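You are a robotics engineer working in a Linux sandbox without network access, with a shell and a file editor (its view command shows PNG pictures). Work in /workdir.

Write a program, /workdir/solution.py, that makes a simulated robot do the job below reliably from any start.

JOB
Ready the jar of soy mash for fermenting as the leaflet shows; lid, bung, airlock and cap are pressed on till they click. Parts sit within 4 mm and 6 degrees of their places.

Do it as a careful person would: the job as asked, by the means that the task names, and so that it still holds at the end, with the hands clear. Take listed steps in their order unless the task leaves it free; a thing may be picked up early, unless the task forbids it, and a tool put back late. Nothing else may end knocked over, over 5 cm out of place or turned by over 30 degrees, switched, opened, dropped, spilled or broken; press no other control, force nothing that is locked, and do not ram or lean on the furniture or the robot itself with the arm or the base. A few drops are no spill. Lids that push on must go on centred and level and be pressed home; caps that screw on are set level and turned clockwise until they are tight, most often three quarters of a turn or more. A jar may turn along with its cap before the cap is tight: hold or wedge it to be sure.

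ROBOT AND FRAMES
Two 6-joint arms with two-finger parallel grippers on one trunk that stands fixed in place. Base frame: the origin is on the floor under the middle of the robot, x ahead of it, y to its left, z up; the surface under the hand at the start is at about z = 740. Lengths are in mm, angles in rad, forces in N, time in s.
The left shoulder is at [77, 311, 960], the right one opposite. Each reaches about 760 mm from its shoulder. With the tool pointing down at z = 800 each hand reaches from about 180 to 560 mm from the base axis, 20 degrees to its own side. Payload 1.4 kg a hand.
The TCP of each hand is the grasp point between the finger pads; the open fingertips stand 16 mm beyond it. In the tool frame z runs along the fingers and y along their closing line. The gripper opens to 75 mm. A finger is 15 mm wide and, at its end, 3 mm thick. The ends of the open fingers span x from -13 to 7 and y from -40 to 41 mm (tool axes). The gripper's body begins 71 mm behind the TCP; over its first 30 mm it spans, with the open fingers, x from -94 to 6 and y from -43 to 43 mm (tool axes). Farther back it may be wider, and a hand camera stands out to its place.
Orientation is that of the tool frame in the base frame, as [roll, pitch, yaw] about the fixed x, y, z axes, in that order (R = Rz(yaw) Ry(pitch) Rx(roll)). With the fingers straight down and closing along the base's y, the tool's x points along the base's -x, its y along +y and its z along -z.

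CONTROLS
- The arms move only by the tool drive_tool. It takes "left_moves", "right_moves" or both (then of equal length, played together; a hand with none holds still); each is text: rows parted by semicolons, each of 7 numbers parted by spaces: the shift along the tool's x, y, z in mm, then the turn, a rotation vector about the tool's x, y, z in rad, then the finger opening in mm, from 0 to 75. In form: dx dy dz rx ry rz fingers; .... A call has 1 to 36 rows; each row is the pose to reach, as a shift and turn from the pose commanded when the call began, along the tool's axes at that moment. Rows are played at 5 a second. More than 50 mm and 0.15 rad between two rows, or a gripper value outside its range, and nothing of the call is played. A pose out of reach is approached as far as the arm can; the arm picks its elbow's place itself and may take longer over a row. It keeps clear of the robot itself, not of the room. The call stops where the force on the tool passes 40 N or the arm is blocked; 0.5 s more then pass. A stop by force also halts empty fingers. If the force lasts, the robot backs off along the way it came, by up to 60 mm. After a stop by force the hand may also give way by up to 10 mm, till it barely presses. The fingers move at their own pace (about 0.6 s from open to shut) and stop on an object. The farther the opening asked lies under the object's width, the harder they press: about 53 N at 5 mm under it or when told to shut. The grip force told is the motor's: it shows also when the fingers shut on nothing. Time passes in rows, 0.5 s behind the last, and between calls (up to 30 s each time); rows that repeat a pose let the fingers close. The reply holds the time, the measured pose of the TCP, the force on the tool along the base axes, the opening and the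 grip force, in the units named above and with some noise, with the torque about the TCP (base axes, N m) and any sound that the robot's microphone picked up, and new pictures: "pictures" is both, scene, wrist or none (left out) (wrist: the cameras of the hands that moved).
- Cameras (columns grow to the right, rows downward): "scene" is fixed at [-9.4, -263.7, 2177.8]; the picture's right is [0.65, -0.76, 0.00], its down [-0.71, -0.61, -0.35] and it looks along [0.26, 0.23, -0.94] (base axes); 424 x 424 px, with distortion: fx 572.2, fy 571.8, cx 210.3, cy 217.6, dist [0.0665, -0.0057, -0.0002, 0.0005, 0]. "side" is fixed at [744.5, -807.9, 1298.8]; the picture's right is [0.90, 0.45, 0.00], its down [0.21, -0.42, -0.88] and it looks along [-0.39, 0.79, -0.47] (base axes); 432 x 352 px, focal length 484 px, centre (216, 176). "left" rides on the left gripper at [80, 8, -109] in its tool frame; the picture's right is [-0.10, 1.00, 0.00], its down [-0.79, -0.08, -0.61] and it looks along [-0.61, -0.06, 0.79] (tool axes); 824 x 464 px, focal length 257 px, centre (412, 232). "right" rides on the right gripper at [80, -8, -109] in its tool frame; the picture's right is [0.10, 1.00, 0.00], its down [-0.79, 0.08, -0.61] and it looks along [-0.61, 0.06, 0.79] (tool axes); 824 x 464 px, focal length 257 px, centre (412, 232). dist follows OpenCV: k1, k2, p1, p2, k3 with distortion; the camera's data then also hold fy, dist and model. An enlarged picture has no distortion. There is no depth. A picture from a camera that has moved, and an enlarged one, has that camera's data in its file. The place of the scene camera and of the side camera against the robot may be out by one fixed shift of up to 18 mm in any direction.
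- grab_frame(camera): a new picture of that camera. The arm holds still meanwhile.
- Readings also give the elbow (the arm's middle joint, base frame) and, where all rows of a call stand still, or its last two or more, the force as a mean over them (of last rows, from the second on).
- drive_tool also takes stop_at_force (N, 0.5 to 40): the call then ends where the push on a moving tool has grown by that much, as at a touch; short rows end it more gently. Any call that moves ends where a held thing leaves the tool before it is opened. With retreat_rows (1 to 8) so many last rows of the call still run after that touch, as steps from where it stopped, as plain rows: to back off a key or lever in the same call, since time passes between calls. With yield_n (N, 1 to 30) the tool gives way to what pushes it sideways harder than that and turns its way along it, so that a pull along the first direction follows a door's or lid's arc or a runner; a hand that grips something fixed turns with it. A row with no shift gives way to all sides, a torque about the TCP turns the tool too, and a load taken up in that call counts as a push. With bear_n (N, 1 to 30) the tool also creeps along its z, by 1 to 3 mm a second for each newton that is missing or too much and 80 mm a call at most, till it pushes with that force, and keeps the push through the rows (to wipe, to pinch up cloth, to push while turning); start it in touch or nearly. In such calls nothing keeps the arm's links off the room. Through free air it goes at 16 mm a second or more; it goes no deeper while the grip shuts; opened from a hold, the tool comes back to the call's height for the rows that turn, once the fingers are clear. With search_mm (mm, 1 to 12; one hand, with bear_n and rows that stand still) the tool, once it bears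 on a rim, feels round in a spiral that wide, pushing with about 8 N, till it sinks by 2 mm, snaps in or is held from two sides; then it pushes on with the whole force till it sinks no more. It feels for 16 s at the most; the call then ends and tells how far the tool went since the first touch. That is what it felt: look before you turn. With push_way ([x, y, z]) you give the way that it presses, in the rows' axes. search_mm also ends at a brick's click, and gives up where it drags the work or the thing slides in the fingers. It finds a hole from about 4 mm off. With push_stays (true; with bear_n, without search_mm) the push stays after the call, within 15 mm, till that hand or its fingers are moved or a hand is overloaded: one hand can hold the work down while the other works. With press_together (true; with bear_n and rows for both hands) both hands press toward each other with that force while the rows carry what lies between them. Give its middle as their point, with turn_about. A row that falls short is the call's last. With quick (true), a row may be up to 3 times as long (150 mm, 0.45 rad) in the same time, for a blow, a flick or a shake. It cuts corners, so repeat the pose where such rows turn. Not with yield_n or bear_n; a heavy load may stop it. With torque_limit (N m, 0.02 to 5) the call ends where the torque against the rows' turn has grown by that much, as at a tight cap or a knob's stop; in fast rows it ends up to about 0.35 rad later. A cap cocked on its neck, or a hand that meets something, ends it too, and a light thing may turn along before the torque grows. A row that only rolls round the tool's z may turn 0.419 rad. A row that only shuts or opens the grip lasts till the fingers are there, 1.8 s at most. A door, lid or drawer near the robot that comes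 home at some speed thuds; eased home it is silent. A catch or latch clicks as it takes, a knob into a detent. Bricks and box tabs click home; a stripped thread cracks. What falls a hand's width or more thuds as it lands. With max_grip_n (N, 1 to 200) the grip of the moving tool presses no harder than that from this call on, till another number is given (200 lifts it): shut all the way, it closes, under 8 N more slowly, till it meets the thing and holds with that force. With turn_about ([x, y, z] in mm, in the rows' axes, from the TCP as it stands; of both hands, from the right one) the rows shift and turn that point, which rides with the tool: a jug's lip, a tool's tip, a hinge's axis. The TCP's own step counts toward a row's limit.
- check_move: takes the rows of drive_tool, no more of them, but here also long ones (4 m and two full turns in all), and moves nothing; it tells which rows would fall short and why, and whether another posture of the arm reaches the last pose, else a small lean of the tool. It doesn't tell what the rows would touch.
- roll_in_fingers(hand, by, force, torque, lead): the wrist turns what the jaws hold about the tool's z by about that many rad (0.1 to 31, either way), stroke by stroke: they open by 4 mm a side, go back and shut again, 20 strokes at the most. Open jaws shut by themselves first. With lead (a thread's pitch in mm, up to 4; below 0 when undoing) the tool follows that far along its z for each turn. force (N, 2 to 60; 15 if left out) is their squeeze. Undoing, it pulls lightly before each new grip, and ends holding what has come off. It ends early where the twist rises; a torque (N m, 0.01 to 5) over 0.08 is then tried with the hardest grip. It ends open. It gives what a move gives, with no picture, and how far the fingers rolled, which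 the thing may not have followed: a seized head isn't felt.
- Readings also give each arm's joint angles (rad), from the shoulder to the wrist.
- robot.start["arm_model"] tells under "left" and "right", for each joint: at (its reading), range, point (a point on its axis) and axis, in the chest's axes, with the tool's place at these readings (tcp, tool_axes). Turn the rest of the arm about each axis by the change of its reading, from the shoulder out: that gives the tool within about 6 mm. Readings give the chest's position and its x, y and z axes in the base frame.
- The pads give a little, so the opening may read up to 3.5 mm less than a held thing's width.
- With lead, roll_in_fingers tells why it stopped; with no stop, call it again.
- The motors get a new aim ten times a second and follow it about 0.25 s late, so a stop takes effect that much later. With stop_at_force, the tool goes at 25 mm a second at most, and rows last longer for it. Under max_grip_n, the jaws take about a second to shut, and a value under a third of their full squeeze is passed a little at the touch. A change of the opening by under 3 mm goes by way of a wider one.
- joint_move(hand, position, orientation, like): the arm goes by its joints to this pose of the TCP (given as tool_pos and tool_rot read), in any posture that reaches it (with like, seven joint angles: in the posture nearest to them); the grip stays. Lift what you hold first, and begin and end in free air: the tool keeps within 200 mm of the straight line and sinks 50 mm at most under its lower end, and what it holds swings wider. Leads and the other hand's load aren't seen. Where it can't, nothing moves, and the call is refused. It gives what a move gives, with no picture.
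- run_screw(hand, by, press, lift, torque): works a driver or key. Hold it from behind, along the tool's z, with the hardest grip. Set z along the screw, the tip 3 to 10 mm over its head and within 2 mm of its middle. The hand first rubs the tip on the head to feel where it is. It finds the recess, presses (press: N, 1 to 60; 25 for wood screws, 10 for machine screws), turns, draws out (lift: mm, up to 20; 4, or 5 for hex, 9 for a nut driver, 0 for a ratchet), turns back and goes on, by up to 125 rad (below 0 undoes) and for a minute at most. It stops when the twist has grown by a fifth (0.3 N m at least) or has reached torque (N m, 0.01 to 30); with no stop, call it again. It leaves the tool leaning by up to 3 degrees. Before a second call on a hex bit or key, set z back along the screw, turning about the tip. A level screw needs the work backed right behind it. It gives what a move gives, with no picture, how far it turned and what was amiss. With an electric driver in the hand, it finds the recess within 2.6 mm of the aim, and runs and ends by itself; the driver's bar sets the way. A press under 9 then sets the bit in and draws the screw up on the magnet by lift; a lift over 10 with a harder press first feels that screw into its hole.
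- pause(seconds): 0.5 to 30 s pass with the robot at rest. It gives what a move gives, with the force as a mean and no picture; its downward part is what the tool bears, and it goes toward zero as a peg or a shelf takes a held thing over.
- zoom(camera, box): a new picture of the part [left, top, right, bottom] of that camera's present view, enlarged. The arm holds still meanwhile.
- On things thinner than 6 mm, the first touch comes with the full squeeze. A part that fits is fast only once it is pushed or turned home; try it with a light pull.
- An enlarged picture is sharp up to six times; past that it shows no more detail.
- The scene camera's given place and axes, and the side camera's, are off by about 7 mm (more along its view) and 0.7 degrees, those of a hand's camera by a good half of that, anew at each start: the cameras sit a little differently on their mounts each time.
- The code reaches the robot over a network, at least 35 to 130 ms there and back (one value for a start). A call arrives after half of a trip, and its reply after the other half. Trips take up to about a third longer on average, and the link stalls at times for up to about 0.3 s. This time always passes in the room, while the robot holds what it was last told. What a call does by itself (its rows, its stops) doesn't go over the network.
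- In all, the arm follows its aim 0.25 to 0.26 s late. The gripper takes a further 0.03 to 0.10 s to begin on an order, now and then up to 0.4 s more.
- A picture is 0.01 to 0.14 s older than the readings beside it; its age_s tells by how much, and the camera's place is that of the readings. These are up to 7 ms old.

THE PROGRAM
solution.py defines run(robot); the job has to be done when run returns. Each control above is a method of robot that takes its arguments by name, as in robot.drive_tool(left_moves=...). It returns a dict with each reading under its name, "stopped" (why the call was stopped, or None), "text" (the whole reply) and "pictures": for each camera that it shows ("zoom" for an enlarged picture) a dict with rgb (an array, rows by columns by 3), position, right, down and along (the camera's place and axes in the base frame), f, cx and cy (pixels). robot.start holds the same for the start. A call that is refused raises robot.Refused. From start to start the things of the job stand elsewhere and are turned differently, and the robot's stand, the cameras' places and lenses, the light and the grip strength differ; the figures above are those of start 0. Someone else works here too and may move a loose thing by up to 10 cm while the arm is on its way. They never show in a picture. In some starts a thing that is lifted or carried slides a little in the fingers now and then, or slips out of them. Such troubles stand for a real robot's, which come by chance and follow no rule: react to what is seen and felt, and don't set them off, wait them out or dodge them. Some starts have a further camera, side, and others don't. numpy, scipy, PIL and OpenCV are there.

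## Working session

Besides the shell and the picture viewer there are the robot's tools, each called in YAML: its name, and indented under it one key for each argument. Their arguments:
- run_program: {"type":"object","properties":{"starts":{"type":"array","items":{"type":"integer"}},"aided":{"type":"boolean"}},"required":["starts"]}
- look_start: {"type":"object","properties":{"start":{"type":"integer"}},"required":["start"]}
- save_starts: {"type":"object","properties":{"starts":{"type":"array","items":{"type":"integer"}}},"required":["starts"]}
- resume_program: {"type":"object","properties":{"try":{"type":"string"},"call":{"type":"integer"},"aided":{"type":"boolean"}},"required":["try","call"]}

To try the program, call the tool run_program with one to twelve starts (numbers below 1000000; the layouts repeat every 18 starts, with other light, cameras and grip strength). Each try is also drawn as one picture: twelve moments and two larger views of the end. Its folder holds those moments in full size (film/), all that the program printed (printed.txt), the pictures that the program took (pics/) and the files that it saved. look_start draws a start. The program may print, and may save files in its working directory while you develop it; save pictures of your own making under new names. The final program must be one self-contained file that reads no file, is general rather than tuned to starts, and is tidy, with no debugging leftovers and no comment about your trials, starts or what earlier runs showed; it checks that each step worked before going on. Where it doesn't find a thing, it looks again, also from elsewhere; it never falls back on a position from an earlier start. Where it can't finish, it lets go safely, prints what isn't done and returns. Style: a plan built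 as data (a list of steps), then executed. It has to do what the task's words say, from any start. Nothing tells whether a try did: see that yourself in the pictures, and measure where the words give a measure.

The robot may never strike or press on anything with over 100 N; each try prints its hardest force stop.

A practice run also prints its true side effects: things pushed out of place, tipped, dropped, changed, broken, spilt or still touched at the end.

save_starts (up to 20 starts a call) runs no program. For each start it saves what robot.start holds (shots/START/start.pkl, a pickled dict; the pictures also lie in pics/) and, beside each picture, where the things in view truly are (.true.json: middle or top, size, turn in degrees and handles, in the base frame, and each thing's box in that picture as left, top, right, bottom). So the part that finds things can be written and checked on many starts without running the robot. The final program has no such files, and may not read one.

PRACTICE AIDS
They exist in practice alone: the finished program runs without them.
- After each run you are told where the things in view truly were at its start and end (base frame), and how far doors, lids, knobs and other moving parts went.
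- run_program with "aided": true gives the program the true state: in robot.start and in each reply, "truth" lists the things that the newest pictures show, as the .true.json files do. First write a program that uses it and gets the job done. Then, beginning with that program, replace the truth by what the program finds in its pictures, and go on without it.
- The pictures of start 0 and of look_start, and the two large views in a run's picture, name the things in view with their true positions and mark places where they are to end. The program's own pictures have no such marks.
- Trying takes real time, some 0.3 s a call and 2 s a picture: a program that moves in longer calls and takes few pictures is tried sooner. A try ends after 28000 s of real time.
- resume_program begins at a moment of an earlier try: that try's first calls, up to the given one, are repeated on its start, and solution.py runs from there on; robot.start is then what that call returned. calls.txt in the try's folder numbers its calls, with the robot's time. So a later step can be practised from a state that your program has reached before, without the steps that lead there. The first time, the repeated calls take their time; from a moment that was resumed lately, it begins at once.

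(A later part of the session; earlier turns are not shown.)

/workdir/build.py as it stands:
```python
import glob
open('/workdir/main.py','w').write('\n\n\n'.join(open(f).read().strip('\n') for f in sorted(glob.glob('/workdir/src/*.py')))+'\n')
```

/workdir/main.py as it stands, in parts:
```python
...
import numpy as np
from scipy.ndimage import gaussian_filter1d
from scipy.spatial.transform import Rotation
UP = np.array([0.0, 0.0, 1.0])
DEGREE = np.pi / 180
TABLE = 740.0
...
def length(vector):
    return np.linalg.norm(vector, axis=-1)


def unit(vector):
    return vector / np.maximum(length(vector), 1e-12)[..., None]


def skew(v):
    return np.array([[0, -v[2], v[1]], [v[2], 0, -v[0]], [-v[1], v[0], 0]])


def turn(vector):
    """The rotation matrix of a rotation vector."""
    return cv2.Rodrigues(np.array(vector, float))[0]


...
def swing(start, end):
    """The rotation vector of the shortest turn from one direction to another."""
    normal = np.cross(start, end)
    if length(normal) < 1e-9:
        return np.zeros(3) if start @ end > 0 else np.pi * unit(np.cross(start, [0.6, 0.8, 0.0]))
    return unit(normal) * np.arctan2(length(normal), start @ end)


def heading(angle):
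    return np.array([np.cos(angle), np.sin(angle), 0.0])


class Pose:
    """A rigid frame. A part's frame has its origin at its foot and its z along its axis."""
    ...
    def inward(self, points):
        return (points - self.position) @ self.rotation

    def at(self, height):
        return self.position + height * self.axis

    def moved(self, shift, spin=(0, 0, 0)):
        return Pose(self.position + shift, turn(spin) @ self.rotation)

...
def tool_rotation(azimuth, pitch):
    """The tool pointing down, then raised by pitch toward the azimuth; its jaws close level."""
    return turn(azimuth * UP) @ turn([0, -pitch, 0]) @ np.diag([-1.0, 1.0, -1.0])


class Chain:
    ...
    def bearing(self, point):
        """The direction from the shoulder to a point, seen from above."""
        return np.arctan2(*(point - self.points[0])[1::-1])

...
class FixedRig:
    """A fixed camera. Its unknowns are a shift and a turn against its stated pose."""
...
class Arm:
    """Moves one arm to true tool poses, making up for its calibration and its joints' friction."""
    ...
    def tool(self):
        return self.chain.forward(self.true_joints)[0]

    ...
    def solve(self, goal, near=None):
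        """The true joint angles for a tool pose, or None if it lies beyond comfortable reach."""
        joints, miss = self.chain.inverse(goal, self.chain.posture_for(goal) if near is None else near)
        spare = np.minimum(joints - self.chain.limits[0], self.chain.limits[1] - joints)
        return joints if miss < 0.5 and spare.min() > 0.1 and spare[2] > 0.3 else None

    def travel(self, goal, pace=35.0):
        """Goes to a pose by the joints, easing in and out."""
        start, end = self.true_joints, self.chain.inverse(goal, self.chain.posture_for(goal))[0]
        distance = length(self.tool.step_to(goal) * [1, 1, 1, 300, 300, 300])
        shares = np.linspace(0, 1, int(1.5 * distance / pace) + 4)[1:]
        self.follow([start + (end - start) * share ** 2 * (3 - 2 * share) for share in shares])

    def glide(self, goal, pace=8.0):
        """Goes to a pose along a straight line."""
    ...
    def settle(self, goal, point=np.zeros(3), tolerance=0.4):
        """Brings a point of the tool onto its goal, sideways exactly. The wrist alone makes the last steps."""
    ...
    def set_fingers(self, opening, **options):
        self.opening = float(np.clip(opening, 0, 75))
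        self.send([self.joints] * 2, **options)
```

View /tmp/a.png

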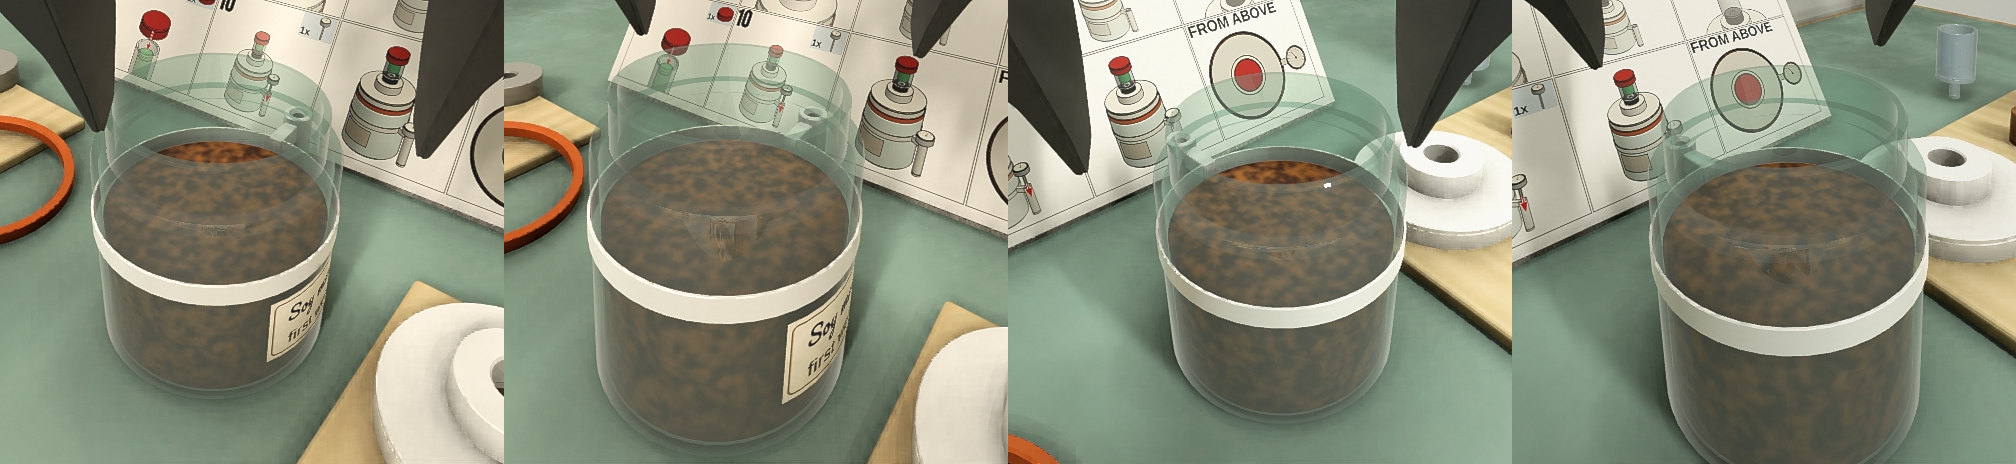

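```bash
cd /workdir && cat > src/20_vision.py <<'E'
# ---------------------------------------------------------------------------------- shapes and pictures

class Shape:
    """A body of revolution, given by closed outlines of (radius, height), each counter-clockwise."""

    CELL = 0.25

    def __init__(self, *outlines):
        self.outlines = [np.array(outline, float) for outline in outlines]
        corners = np.vstack(self.outlines)
        self.radius, self.height = corners.max(0)
        self.middle = (corners[:, 1].min() + self.height) / 2
        self.size = np.hypot(self.radius, self.height - self.middle)
        solid = np.zeros((int(self.height / self.CELL) + 9, int(self.radius / self.CELL) + 5), np.uint8)
        for outline in self.outlines:
            cv2.fillPoly(solid, [np.round((outline + [0, 1]) / self.CELL * 16).astype(np.int32)], 1, shift=4)
        self.solid = cv2.erode(solid, np.ones((3, 3), np.uint8)).astype(bool)

    def contains(self, points):
        column = np.minimum(np.hypot(points[..., 0], points[..., 1]) / self.CELL + 0.5, self.solid.shape[1] - 1)
        row = np.clip((points[..., 2] + 1) / self.CELL + 0.5, 0, self.solid.shape[0] - 1)
        return self.solid[row.astype(int), column.astype(int)]

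    def hides(self, eye, points):
        """Which points this body hides from an eye; all in the body's frame."""
        way = unit(eye - points)
        nearest = (([0, 0, self.middle] - points) * way).sum(1)
        first = np.maximum(nearest - self.size, 0.8)
        last = np.maximum(nearest + self.size, first)
        along = first[:, None] + (last - first)[:, None] * np.linspace(0, 1, 70) ** 1.6
        return self.contains(points[:, None] + way[:, None] * along[..., None]).any(1)

    def edges(self, eye, spacing):
        """Points on the edges that an eye sees, their directions, and whether they are contours or mere creases."""
        eye_radius, eye_angle = np.hypot(eye[0], eye[1]), np.arctan2(eye[1], eye[0])
        found = []
        for outline in self.outlines:
            sides = np.roll(outline, -1, 0) - outline
            normals = unit(sides[:, ::-1] * [1, -1])
            for i, (radius, height) in enumerate(outline):
                if radius == 0:
                    continue
                angle = np.linspace(0, 2 * np.pi, max(16, int(2 * np.pi * radius / spacing)), endpoint=False)
                to_eye = np.c_[eye_radius * np.cos(angle - eye_angle) - radius, np.full_like(angle, eye[2] - height)]
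                before, after = to_eye @ normals[i - 1] > 0, to_eye @ normals[i] > 0
                cos, sin, zero = np.cos(angle), np.sin(angle), 0 * angle
                circle = np.c_[radius * cos, radius * sin, height + zero, -sin, cos, zero, before ^ after]
                found.append(circle[before | after])
                if normals[i, 0] < 0.2 or length(sides[i]) < 1.9:
                    continue
                grazing = (radius - normals[i, 1] / normals[i, 0] * (eye[2] - height)) / max(eye_radius, 1e-6)
                if abs(grazing) < 0.98:
                    count = max(1, int(length(sides[i]) / spacing))
                    line = outline[i] + (np.arange(count)[:, None] + 0.5) / count * sides[i]
                    for angle in eye_angle + np.arccos(grazing) * np.array([1, -1]):
                        plane = np.array([heading(angle), UP])
                        found.append(np.c_[line @ plane, np.tile(unit(sides[i]) @ plane, (count, 1)), np.ones(count)])
        found = np.vstack(found)
        found = found[~self.hides(eye, found[:, :3])]
        return found[:, :3], found[:, 3:6], found[:, 6] > 0


class Fingers:
    """The two fingers at some opening, as wedges in the tool's frame."""

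    TIP = np.array([6.0, 0.0, 16.0])
    FACES = np.array([[1, 0, 0], [0, 0, 1], [0, 0, -1], [-1, 0, 1.1], [0, -1, 0], [0, 1, 0.3]])

    def __init__(self, opening):
        self.opening = opening

    def hides(self, eye, points):
        """Which points lie behind a finger, or close enough to it to be confused with its edge."""
        bounds = np.array([7.5, 17.5, 80, 21.5, 1 - self.opening / 2, 9.3 + self.opening / 2])
        hidden = np.zeros(len(points), bool)
        for mirror in ([1, 1, 1], [1, -1, 1]):
            faces = self.FACES * mirror
            rate = (points - eye) @ faces.T
            share = (bounds - faces @ eye) / np.where(rate == 0, 1e-9, rate)
            hidden |= np.where(rate < 0, share, 0).max(1) < np.where(rate >= 0, share, 1).min(1).clip(max=1)
        return hidden


class View:
    """A picture with its camera's best known pose, and the (body, pose) pairs that may hide things in it."""

    def __init__(self, picture, rig, posture=None):
        self.rgb = np.asarray(picture["rgb"])
        self.size = np.array(self.rgb.shape[1::-1])
        self.focal = picture["f"]
        self.centre = np.array([picture["cx"], picture["cy"]]) - 0.5
        self.rig, self.posture = rig, posture
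        self.pose = rig.camera(posture)[0]
        self.screens = []

    def project(self, points):
        local = self.pose.inward(points)
        depth = np.maximum(local[..., 2], 1e-3)
        return local[..., :2] / depth[..., None] * self.focal + self.centre, depth

    def ray(self, pixels):
        """The directions of pixels, scaled to a depth of one."""
        flat = (np.asarray(pixels) - self.centre) / self.focal
        return np.concatenate([flat, np.ones_like(flat[..., :1])], -1) @ self.pose.rotation.T

    def at_height(self, pixels, height):
        ray = self.ray(pixels)
        return self.pose.position + ray * ((height - self.pose.position[2]) / ray[..., 2])[..., None]

    def grain(self, point):
        """The size of a pixel at a point."""
        return max(self.project(point)[1], 30) / self.focal

    def sample(self, pixels):
        grid = pixels.reshape(len(pixels), -1, 2).astype(np.float32)
        colours = cv2.remap(self.rgb, grid, None, cv2.INTER_LINEAR, borderMode=cv2.BORDER_REPLICATE)
        return colours.reshape(pixels.shape[:-1] + (3,)).astype(np.float32)

    def shows(self, points):
        pixels, depth = self.project(points)
        shown = (pixels > 3).all(1) & (pixels < self.size - 4).all(1) & (depth > 20)
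        for body, pose in self.screens:
            shown[shown] = ~body.hides(pose.inward(self.pose.position), pose.inward(points[shown]))
        return shown

    def edges(self, shape, pose, spacing):
        """A body's edges in this picture: their points, pixels, normals and weights."""
        step = max(spacing * self.grain(pose.at(shape.middle)), shape.radius / 25)
        points, tangents, contour = shape.edges(pose.inward(self.pose.position), step)
        points = pose.outward(points)
        shown = self.shows(points)
        points, tangents = points[shown], tangents[shown] @ pose.rotation.T
        pixels, depth = self.project(points)
        along = self.project(points + 0.1 * tangents)[0] - pixels
        weights = np.minimum(length(along) * depth / (0.1 * self.focal), 1) * np.where(contour[shown], 1, 0.3)
        return points, pixels, unit(along)[:, ::-1] * [-1, 1], weights

    def nearest_edges(self, pixels, normals, reach):
        """How far along each normal the picture's most likely edge lies, and how clear that is (0 to 1)."""
        pace = max(0.5, reach / 12)
        across = np.arange(-int(reach / pace) - 4, int(reach / pace) + 5) * pace
        along = np.linspace(-1, 1, 5)[:, None] * max(2, reach / 4) * (normals[:, None, ::-1] * [1, -1])
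        profiles = self.sample((pixels[:, None] + across[:, None] * normals[:, None])[:, :, None] + along[:, None])
        blur = max(0.9 / pace, 1.0)
        contrast = length(gaussian_filter1d(profiles.mean(2), blur, axis=1, order=1)) * blur * 2.5
        left, peak, right = contrast[:, :-2], contrast[:, 1:-1], contrast[:, 2:]
        offsets = across[1:-1] + pace * np.clip(0.5 * (left - right) / np.minimum(left - 2 * peak + right, -1e-6), -0.5, 0.5)
        clarity = ((peak >= left) & (peak > right) & (abs(offsets) <= reach)) * peak ** 2 / (peak ** 2 + 20 ** 2)
        best = np.arange(len(pixels)), np.argmax(clarity * np.sqrt(peak) * np.exp(-1.4 * (offsets / reach) ** 2), 1)
        return offsets[best], clarity[best]


@dataclass
class Match:
    """A body's pose as one picture shows it, its covariance (shift, turn), and the share of its edges that agree."""

    pose: Pose
    covariance: np.ndarray
    quality: float


NO_MATCH = Match(Pose(np.zeros(3)), np.eye(6), 0.0)


def misfit(pose, other):
    """The shift and the swing of the axis that lead from one pose of a part to another."""
    return np.r_[other.position - pose.position, swing(pose.axis, other.axis)]


def fit_edges(view, shape, start, tilt):
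    """Refines a body's pose until its edges lie on those of the picture."""
    pose, grain = start, view.grain(start.at(shape.middle))
    widest = np.clip(0.05 * shape.size / grain + 1 / grain, 4, 20)
    for reach in (*np.geomspace(widest, 2.5, 5), 2.5):
        points, pixels, normals, weights = view.edges(shape, pose, 3)
        if weights.sum() < 8:
            return NO_MATCH
        offsets, clarity = view.nearest_edges(pixels, normals, reach)
        middle = pose.at(shape.middle)
        slant = (normals * (pixels - view.centre)).sum(1) / view.focal
        gradient = (np.c_[normals, -slant] * (view.focal / view.project(points)[1])[:, None]) @ view.pose.rotation.T
        jacobian = np.c_[gradient, np.cross(points - middle, gradient)]
        prior = np.diag(np.r_[[20.0] * 3, [tilt] * 3] ** -2) * (reach / 3) ** 2
        pull, step = np.r_[start.at(shape.middle) - middle, swing(pose.axis, start.axis)], np.zeros(6)
        for scale in np.array([2, 1.4, 1, 1]) * reach / 3:
            trust = weights * clarity / (1 + ((offsets - jacobian @ step) / scale) ** 2) ** 2
            normal = jacobian.T @ (jacobian * trust[:, None])
            step = np.linalg.solve(normal + prior, jacobian.T @ (trust * offsets) + prior @ pull)
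        axis = turn(step[3:]) @ pose.axis
        pose = Pose.along(middle + step[:3] - shape.middle * axis, axis)
    agree = (abs(offsets - jacobian @ step) < 1.1) & (clarity > 0.05)
    independent = normal / 0.4 ** 2 * min(1, 15 / max(trust.sum(), 1e-6))
    to_foot = np.block([[np.eye(3), skew(shape.middle * axis)], [np.zeros((3, 3)), np.eye(3)]])
    covariance = to_foot @ np.linalg.inv(independent + np.diag(np.r_[[50.0] * 3, [1.0] * 3] ** -2)) @ to_foot.T
    return Match(pose, covariance, weights[agree].sum() / (weights.sum() + 3))


def slide_outlines(view, shape, poses, radius):
    """Slides each pose's outline over the picture, up to a radius; gives (score, best place) for each."""
    middle = poses[0].at(shape.middle)
    grain = view.grain(middle)
    shrink = min(1.0, 45 * grain / max(shape.size, 22))
    room = int(radius / grain * shrink) + 1
    half = int(2.2 * shape.size / grain * shrink) + room + 2
    corner = view.project(middle)[0] * shrink - half
    smooth = cv2.GaussianBlur(view.rgb, (0, 0), 0.45 / shrink) if shrink < 0.8 else view.rgb
    patch = cv2.warpAffine(smooth, np.c_[np.eye(2) * shrink, -corner], (2 * half + 1,) * 2, borderMode=cv2.BORDER_REPLICATE)
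    patch = cv2.GaussianBlur(patch.astype(np.float32), (0, 0), 0.9)
    dx, dy = cv2.Sobel(patch, -1, 1, 0) / 8, cv2.Sobel(patch, -1, 0, 1) / 8
    xx, yy, xy = (dx * dx).sum(2), (dy * dy).sum(2), (dx * dy).sum(2)
    cosines, sines = (cv2.GaussianBlur(part / (xx + yy + 4 ** 2), (0, 0), 0.8) for part in (xx - yy, 2 * xy))
    results = []
    for pose in poses:
        _, pixels, normals, weights = view.edges(shape, pose, 2.5 / shrink)
        cells = np.clip(np.round(pixels * shrink - corner).astype(int) - room, 0, 2 * (half - room))
        score = np.zeros((2 * room + 1,) * 2, np.float32)
        for (x, y), (nx, ny), weight in zip(cells, normals.tolist(), weights.tolist()):
            window = np.s_[y:y + 2 * room + 1, x:x + 2 * room + 1]
            score += weight * (nx * nx - ny * ny) * cosines[window] + weight * 2 * nx * ny * sines[window]
        shift = np.array(np.unravel_index(score.argmax(), score.shape)[::-1]) - room
        pixel, depth = view.project(pose.at(shape.middle))
        place = view.pose.position + view.ray(pixel + shift / shrink) * depth
        results.append((score.max() / (weights.sum() + 8), pose.moved(place - pose.at(shape.middle))))
    return results


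def leanings(shape, pose, angle, count=8):
    """A pose leant by an angle toward all sides, about the body's middle."""
    axes = [pose.rotation @ (heading(side) * np.sin(angle) + UP * np.cos(angle))
            for side in np.linspace(0, 2 * np.pi, count, endpoint=False)]
    return [Pose.along(pose.at(shape.middle) - shape.middle * axis, axis) for axis in axes]


def find_shape(view, shape, guess, radius, tilt):
    """Looks for a body within a radius and a tilt of a guess."""
    outward = guess.at(shape.middle) - view.pose.position
    depths = int(min(radius / length(outward), 0.16) / 0.04)
    poses = [guess]
    for ring in range(1, int(tilt / (7 * DEGREE)) + 1):
        poses += leanings(shape, guess, ring * 8 * DEGREE, 6 * ring)
    poses = [pose.moved(outward * 0.04 * k) for pose in poses for k in sorted(range(-depths, depths + 1), key=abs)]
    ranked = sorted(slide_outlines(view, shape, poses, radius), key=lambda result: -result[0])
    matches = [fit_edges(view, shape, pose, max(tilt, 2 * DEGREE)) for _, pose in ranked[:3]]
    return max(matches, key=lambda match: match.quality)
E
cat > src/35_world.py <<'E'
class Landmark:
    """A body at rest, with what was believed of its pose before any picture measured it."""

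    def __init__(self, pose, sideways=30.0, height=8.0, tilt=0.3):
        self.pose = self.belief = pose
        self.spread = np.array([sideways, sideways, height, tilt, tilt, tilt])


class Calibration:
    """Estimates the rigs' unknowns and the landmarks' poses together, from all sightings so far."""

    KINEMATIC_NOISE = np.diag(np.r_[[0.6] * 3, [0.25 * DEGREE] * 3] ** 2)

    def __init__(self, rigs):
        self.rigs, self.landmarks, self.sightings, self.anchors = rigs, [], [], []
        self.adjust()

    def compare(self, rig, posture, landmark):
        """The camera's pose, and how a landmark's pose before it changes with the rig's and its own unknowns."""
        camera, effect = rig.camera(posture)
        lever = np.eye(6)
        lever[:3, 3:] = -skew(landmark.pose.position - camera.position)
        return camera, np.hstack([-lever @ effect, np.eye(6)])

    def columns(self, *owners):
        return np.concatenate([self.slots[id(owner)] for owner in owners])

    def uncertainty(self, view, landmark):
        """The covariance of a landmark's pose as the camera of a view would see it."""
        jacobian = self.compare(view.rig, view.posture, landmark)[1]
        if landmark in self.landmarks:
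            columns = self.columns(view.rig, landmark)
            covariance = self.covariance[np.ix_(columns, columns)]
        else:
            columns = self.columns(view.rig)
            covariance = block_diag(self.covariance[np.ix_(columns, columns)], np.diag(landmark.spread ** 2))
        return jacobian @ covariance @ jacobian.T + self.KINEMATIC_NOISE

    def add(self, view, landmark, match):
        if landmark not in self.landmarks:
            self.landmarks.append(landmark)
        to_camera = np.kron(np.eye(2), view.pose.rotation.T)
        noise = to_camera @ (match.covariance + self.KINEMATIC_NOISE) @ to_camera.T
        whitening = np.linalg.inv(np.linalg.cholesky(noise))
        self.sightings.append((view.rig, view.posture, landmark, view.pose.inverse() * match.pose, whitening))

    def adjust(self):
        """Two robust Gauss-Newton steps."""
        owners = self.rigs + self.landmarks
        ends = np.cumsum([len(owner.spread) for owner in owners])
        self.slots = {id(owner): np.arange(end - len(owner.spread), end) for owner, end in zip(owners, ends)}
        spread = np.concatenate([owner.spread for owner in owners])
        for leniency in (100.0, 25.0):
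            pull = [rig.usual - rig.values for rig in self.rigs] + [misfit(mark.pose, mark.belief) for mark in self.landmarks]
            normal, gradient = np.eye(len(spread)), np.concatenate(pull) / spread
            for rig, posture, landmark, seen, whitening in self.sightings:
                camera, jacobian = self.compare(rig, posture, landmark)
                columns = self.columns(rig, landmark)
                whitening = whitening @ np.kron(np.eye(2), camera.rotation.T)
                error = whitening @ misfit(landmark.pose, camera * seen)
                jacobian = whitening @ jacobian * spread[columns]
                trust = 1 / (1 + error @ error / leniency)
                normal[np.ix_(columns, columns)] += trust * jacobian.T @ jacobian
                gradient[columns] += trust * jacobian.T @ error
            inverse = np.linalg.inv(normal)
            step = inverse @ gradient * spread
            for rig in self.rigs:
                rig.values = rig.values + step[self.columns(rig)]
            for landmark in self.landmarks:
                landmark.pose = landmark.pose.moved(*step[self.columns(landmark)].reshape(2, 3))
        self.covariance = inverse * np.outer(spread, spread)
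E
sed -i 's/^from scipy.ndimage import gaussian_filter1d/from scipy.linalg import block_diag\nfrom scipy.ndimage import gaussian_filter1d/' src/10_geometry.py
cat > src/40_survey.py <<'E'
# ---------------------------------------------------------------------------------- the table from above

WORK_AREA = np.array([[170, -640], [780, -640], [780, 580], [300, 580]], float)


def take_overview(robot, rig, area=WORK_AREA):
    """One sharp picture of an area of the table, pieced together from enlargements by the scene camera."""
    frame = View(robot.start["pictures"]["scene"], rig)
    corners = np.vstack([np.c_[area, np.full(len(area), TABLE + height)] for height in (0, 80)])
    outline = cv2.convexHull(np.clip(frame.project(corners)[0], 0, frame.size).astype(np.float32))
    low, high = outline.min((0, 1)), outline.max((0, 1))
    scale = frame.grain(corners.mean(0)) / 0.8
    tile = frame.size / scale
    counts = np.maximum(np.ceil((high - low - 0.06 * tile) / (0.94 * tile)).astype(int), 1)
    centre = (frame.centre + 0.5 - low) * scale
    mosaic = np.zeros((*((high - low) * scale).astype(int)[::-1], 3), np.uint8)
    for cell in itertools.product(*map(range, counts)):
        middle = (low + high) / 2 + (cell - (counts - 1) / 2) * 0.94 * tile
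        first = np.clip(middle - tile / 2, 0, frame.size - tile)
        square = (first + np.array([[0, 0], [1, 0], [1, 1], [0, 1]]) * tile).astype(np.float32)
        if cv2.intersectConvexConvex(outline, square)[0] < 0.03 * tile.prod():
            continue
        piece = robot.zoom(camera="scene", box=[round(float(v)) for v in (*first, *(first + tile))])["pictures"]["zoom"]
        ratio = frame.focal * scale / piece["f"]
        shift = centre - 0.5 - ratio * (np.array([piece["cx"], piece["cy"]]) - 0.5)
        cv2.warpAffine(np.asarray(piece["rgb"]), np.c_[np.eye(2) * ratio, shift], mosaic.shape[1::-1], mosaic,
                       cv2.INTER_CUBIC, cv2.BORDER_TRANSPARENT)
    return View({"rgb": mosaic, "f": frame.focal * scale, "cx": centre[0], "cy": centre[1]}, rig)
E
python3 build.py
cat > solution.py <<'E'
import sys,os,pickle
os.environ['OMP_NUM_THREADS']='1'
sys.path.insert(0,'/workdir')
from main import *
def run(robot):
    A={s:Arm(robot,s) for s in('left','right')};L=[]
    T={t['name']:t for t in robot.start['truth']};jar=np.array(T['mash jar']['centre'])-16.5*heading(T['mash jar']['yaw']*DEGREE)
    def park(a,sg): a.travel(Pose([280,450*sg,990],tool_rotation(0,0)))
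    def shot(a,tag,box=None):
        r=robot.zoom(camera=a.side,box=box) if box else robot.grab_frame(camera=a.side)
        L.append(dict(tag=tag,side=a.side,pic=list(r['pictures'].values())[0],joints=a.joints.copy(),ways=a.ways.copy(),width=a.width,truth=r.get('truth')))
    for s,sg in(('left',1),('right',-1)): park(A[s],sg)
    v=take_overview(robot,FixedRig(robot.start['pictures']['scene']))
    for s,sg in(('left',1),('right',-1)):
        a=A[s];shot(a,'tips',[300,150,524,276]);a.set_fingers(20);shot(a,'tips',[300,150,524,276]);a.opening=0
        for p,az,pit in(([400,300,930],0,25),([420,160,940],-30,30),([380,230,930],10,35)):
            a.travel(Pose(np.multiply(p,[1,sg,1]),tool_rotation(az*sg*DEGREE,pit*DEGREE)));shot(a,'cal')
        a.opening=20
        for az,h,pit in((0,915,38),(0.35,900,45),(-0.35,905,45)):
            a.travel(Pose(np.r_[jar[:2],h],tool_rotation(a.chain.bearing(jar)+az,pit*DEGREE)));shot(a,'jar',[212,0,612,225])
            if not az:
                for i in range(3): a.settle(a.tool.moved([1,1,0]));shot(a,'jar',[212,0,612,225])
        a.glide(a.tool.moved([-60,0,30]));park(a,sg)
    pickle.dump(dict(start=robot.start,over={'rgb':v.rgb,'f':v.focal,'cx':v.centre[0]+.5,'cy':v.centre[1]+.5},shots=L),open('log.pkl','wb'))
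E
```

```text
(no output)
```

run_program:
  starts: [100,104]
  aided: true

```text
start 100: the program ran to its end; ended at 98 s after 76 calls; force stops 0; side effects: none; picture: runs/019_start100/film.png
truly, at the start (base frame, mm): mash jar middle [519.0, 40.0, 800.0], turned 64.0 degrees; pressing plate middle [611.0, 422.0, 769.0], turned 101.0 degrees; stoneware weight middle [423.0, 385.0, 758.0], turned -90.0 degrees; stoneware weight middle [423.0, 295.0, 758.0], turned -90.0 degrees; sealing ring middle [518.0, 215.0, 754.0], turned -90.0 degrees; airlock float middle [397.0, -361.0, 754.0], turned 150.0 degrees; dial thermometer middle [231.0, -136.0, 774.0], turned -81.0 degrees; jar lid middle [503.0, -126.0, 765.0], turned -87.0 degrees; bored bung middle [383.0, -116.0, 761.0], turned -173.0 degrees; airlock middle [461.0, -325.0, 783.0], turned -82.0 degrees; airlock cap middle [372.0, -287.0, 755.0], turned -20.0 degrees; airlock board middle [469.0, -207.0, 765.0], turned -87.0 degrees; weight board middle [483.0, 290.0, 745.0], turned -90.0 degrees
truly, at the end (base frame, mm): mash jar middle [519.0, 40.0, 800.0], turned 64.0 degrees; pressing plate middle [611.0, 422.0, 769.0], turned 101.0 degrees; stoneware weight middle [423.0, 385.0, 758.0], turned -90.0 degrees; stoneware weight middle [423.0, 295.0, 758.0], turned -90.0 degrees; sealing ring middle [518.0, 215.0, 754.0], turned -90.0 degrees; airlock float middle [397.0, -361.0, 754.0], turned 150.0 degrees; dial thermometer middle [231.0, -136.0, 774.0], turned -81.0 degrees; jar lid middle [503.0, -126.0, 765.0], turned -87.0 degrees; bored bung middle [383.0, -116.0, 761.0], turned -173.0 degrees; airlock middle [461.0, -325.0, 783.0], turned -82.0 degrees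; airlock cap middle [372.0, -287.0, 755.0], turned -20.0 degrees; weight board middle [483.0, 290.0, 745.0], turned -90.0 degrees; airlock board middle [469.0, -207.0, 765.0], turned -87.0 degrees

start 104: the program ran to its end; ended at 95 s after 70 calls; force stops 0; side effects: none; picture: runs/019_start104/film.png
truly, at the start (base frame, mm): mash jar middle [537.0, 52.0, 800.0], turned -83.0 degrees; pressing plate middle [654.0, 424.0, 770.0], turned -171.0 degrees; stoneware weight middle [473.0, 385.0, 758.0], turned -90.0 degrees; stoneware weight middle [473.0, 295.0, 758.0], turned -90.0 degrees; sealing ring middle [568.0, 215.0, 754.0], turned -90.0 degrees; airlock float middle [486.0, -388.0, 754.0], turned 24.0 degrees; dial thermometer middle [396.0, -134.0, 774.0], turned -125.0 degrees; jar lid middle [566.0, -111.0, 765.0], turned 167.0 degrees; bored bung middle [411.0, -292.0, 751.0], turned 143.0 degrees; airlock middle [368.0, -140.0, 773.0], turned 177.0 degrees; airlock cap middle [436.0, -354.0, 753.0], turned 14.0 degrees; airlock board middle [533.0, -210.0, 765.0], turned -90.0 degrees; weight board middle [533.0, 290.0, 745.0], turned -90.0 degrees
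truly, at the end (base frame, mm): mash jar middle [537.0, 52.0, 800.0], turned -83.0 degrees; pressing plate middle [654.0, 424.0, 770.0], turned -171.0 degrees; stoneware weight middle [473.0, 385.0, 758.0], turned -90.0 degrees; stoneware weight middle [473.0, 295.0, 758.0], turned -90.0 degrees; sealing ring middle [568.0, 215.0, 754.0], turned -90.0 degrees; airlock float middle [486.0, -388.0, 754.0], turned 24.0 degrees; dial thermometer middle [396.0, -134.0, 774.0], turned -125.0 degrees; jar lid middle [566.0, -111.0, 765.0], turned 167.0 degrees; bored bung middle [411.0, -292.0, 751.0], turned 143.0 degrees; airlock middle [368.0, -140.0, 773.0], turned 177.0 degrees; airlock cap middle [436.0, -354.0, 753.0], turned 14.0 degrees; weight board middle [533.0, 290.0, 745.0], turned -90.0 degrees; airlock board middle [533.0, -210.0, 765.0], turned -90.0 degrees
```

```bash
cd /workdir; ls; ls src runs; wc -l src/*; cat solution.py
```

```text
__pycache__
ba.py
build.py
dev.py
dims.py
fits004.pkl
kin.py
load.py
main.py
mont.py
old
pics
plot.py
runs
shapes.py
shots
solution.py
src
start0
truths.py
vis.py
runs:
002_start0
003_start0
004_start0
004_start6
005_start1
005_start17
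005_start2
005_start9
006_start1
006_start17
006_start2
006_start9
007_start0
008_start0
009_start0
010_start0
011_start0
012_start2
013_start2
014_start2
015_start2
016_start2
017_start2
018_start2
019_start100
019_start104

src:
10_geometry.py
20_vision.py
30_cameras.py
35_world.py
40_survey.py
50_arm.py
  155 src/10_geometry.py
  244 src/20_vision.py
   61 src/30_cameras.py
   71 src/35_world.py
   28 src/40_survey.py
  129 src/50_arm.py
  688 total
import sys,os,pickle
os.environ['OMP_NUM_THREADS']='1'
sys.path.insert(0,'/workdir')
from main import *
def run(robot):
    A={s:Arm(robot,s) for s in('left','right')};L=[]
    T={t['name']:t for t in robot.start['truth']};jar=np.array(T['mash jar']['centre'])-16.5*heading(T['mash jar']['yaw']*DEGREE)
    def park(a,sg): a.travel(Pose([280,450*sg,990],tool_rotation(0,0)))
    def shot(a,tag,box=None):
        r=robot.zoom(camera=a.side,box=box) if box else robot.grab_frame(camera=a.side)
        L.append(dict(tag=tag,side=a.side,pic=list(r['pictures'].values())[0],joints=a.joints.copy(),ways=a.ways.copy(),width=a.width,truth=r.get('truth')))
    for s,sg in(('left',1),('right',-1)): park(A[s],sg)
    v=take_overview(robot,FixedRig(robot.start['pictures']['scene']))
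    for s,sg in(('left',1),('right',-1)):
        a=A[s];shot(a,'tips',[300,150,524,276]);a.set_fingers(20);shot(a,'tips',[300,150,524,276]);a.opening=0
        for p,az,pit in(([400,300,930],0,25),([420,160,940],-30,30),([380,230,930],10,35)):
            a.travel(Pose(np.multiply(p,[1,sg,1]),tool_rotation(az*sg*DEGREE,pit*DEGREE)));shot(a,'cal')
        a.opening=20
        for az,h,pit in((0,915,38),(0.35,900,45),(-0.35,905,45)):
            a.travel(Pose(np.r_[jar[:2],h],tool_rotation(a.chain.bearing(jar)+az,pit*DEGREE)));shot(a,'jar',[212,0,612,225])
            if not az:
                for i in range(3): a.settle(a.tool.moved([1,1,0]));shot(a,'jar',[212,0,612,225])
        a.glide(a.tool.moved([-60,0,30]));park(a,sg)
    pickle.dump(dict(start=robot.start,over={'rgb':v.rgb,'f':v.focal,'cx':v.centre[0]+.5,'cy':v.centre[1]+.5},shots=L),open('log.pkl','wb'))
```

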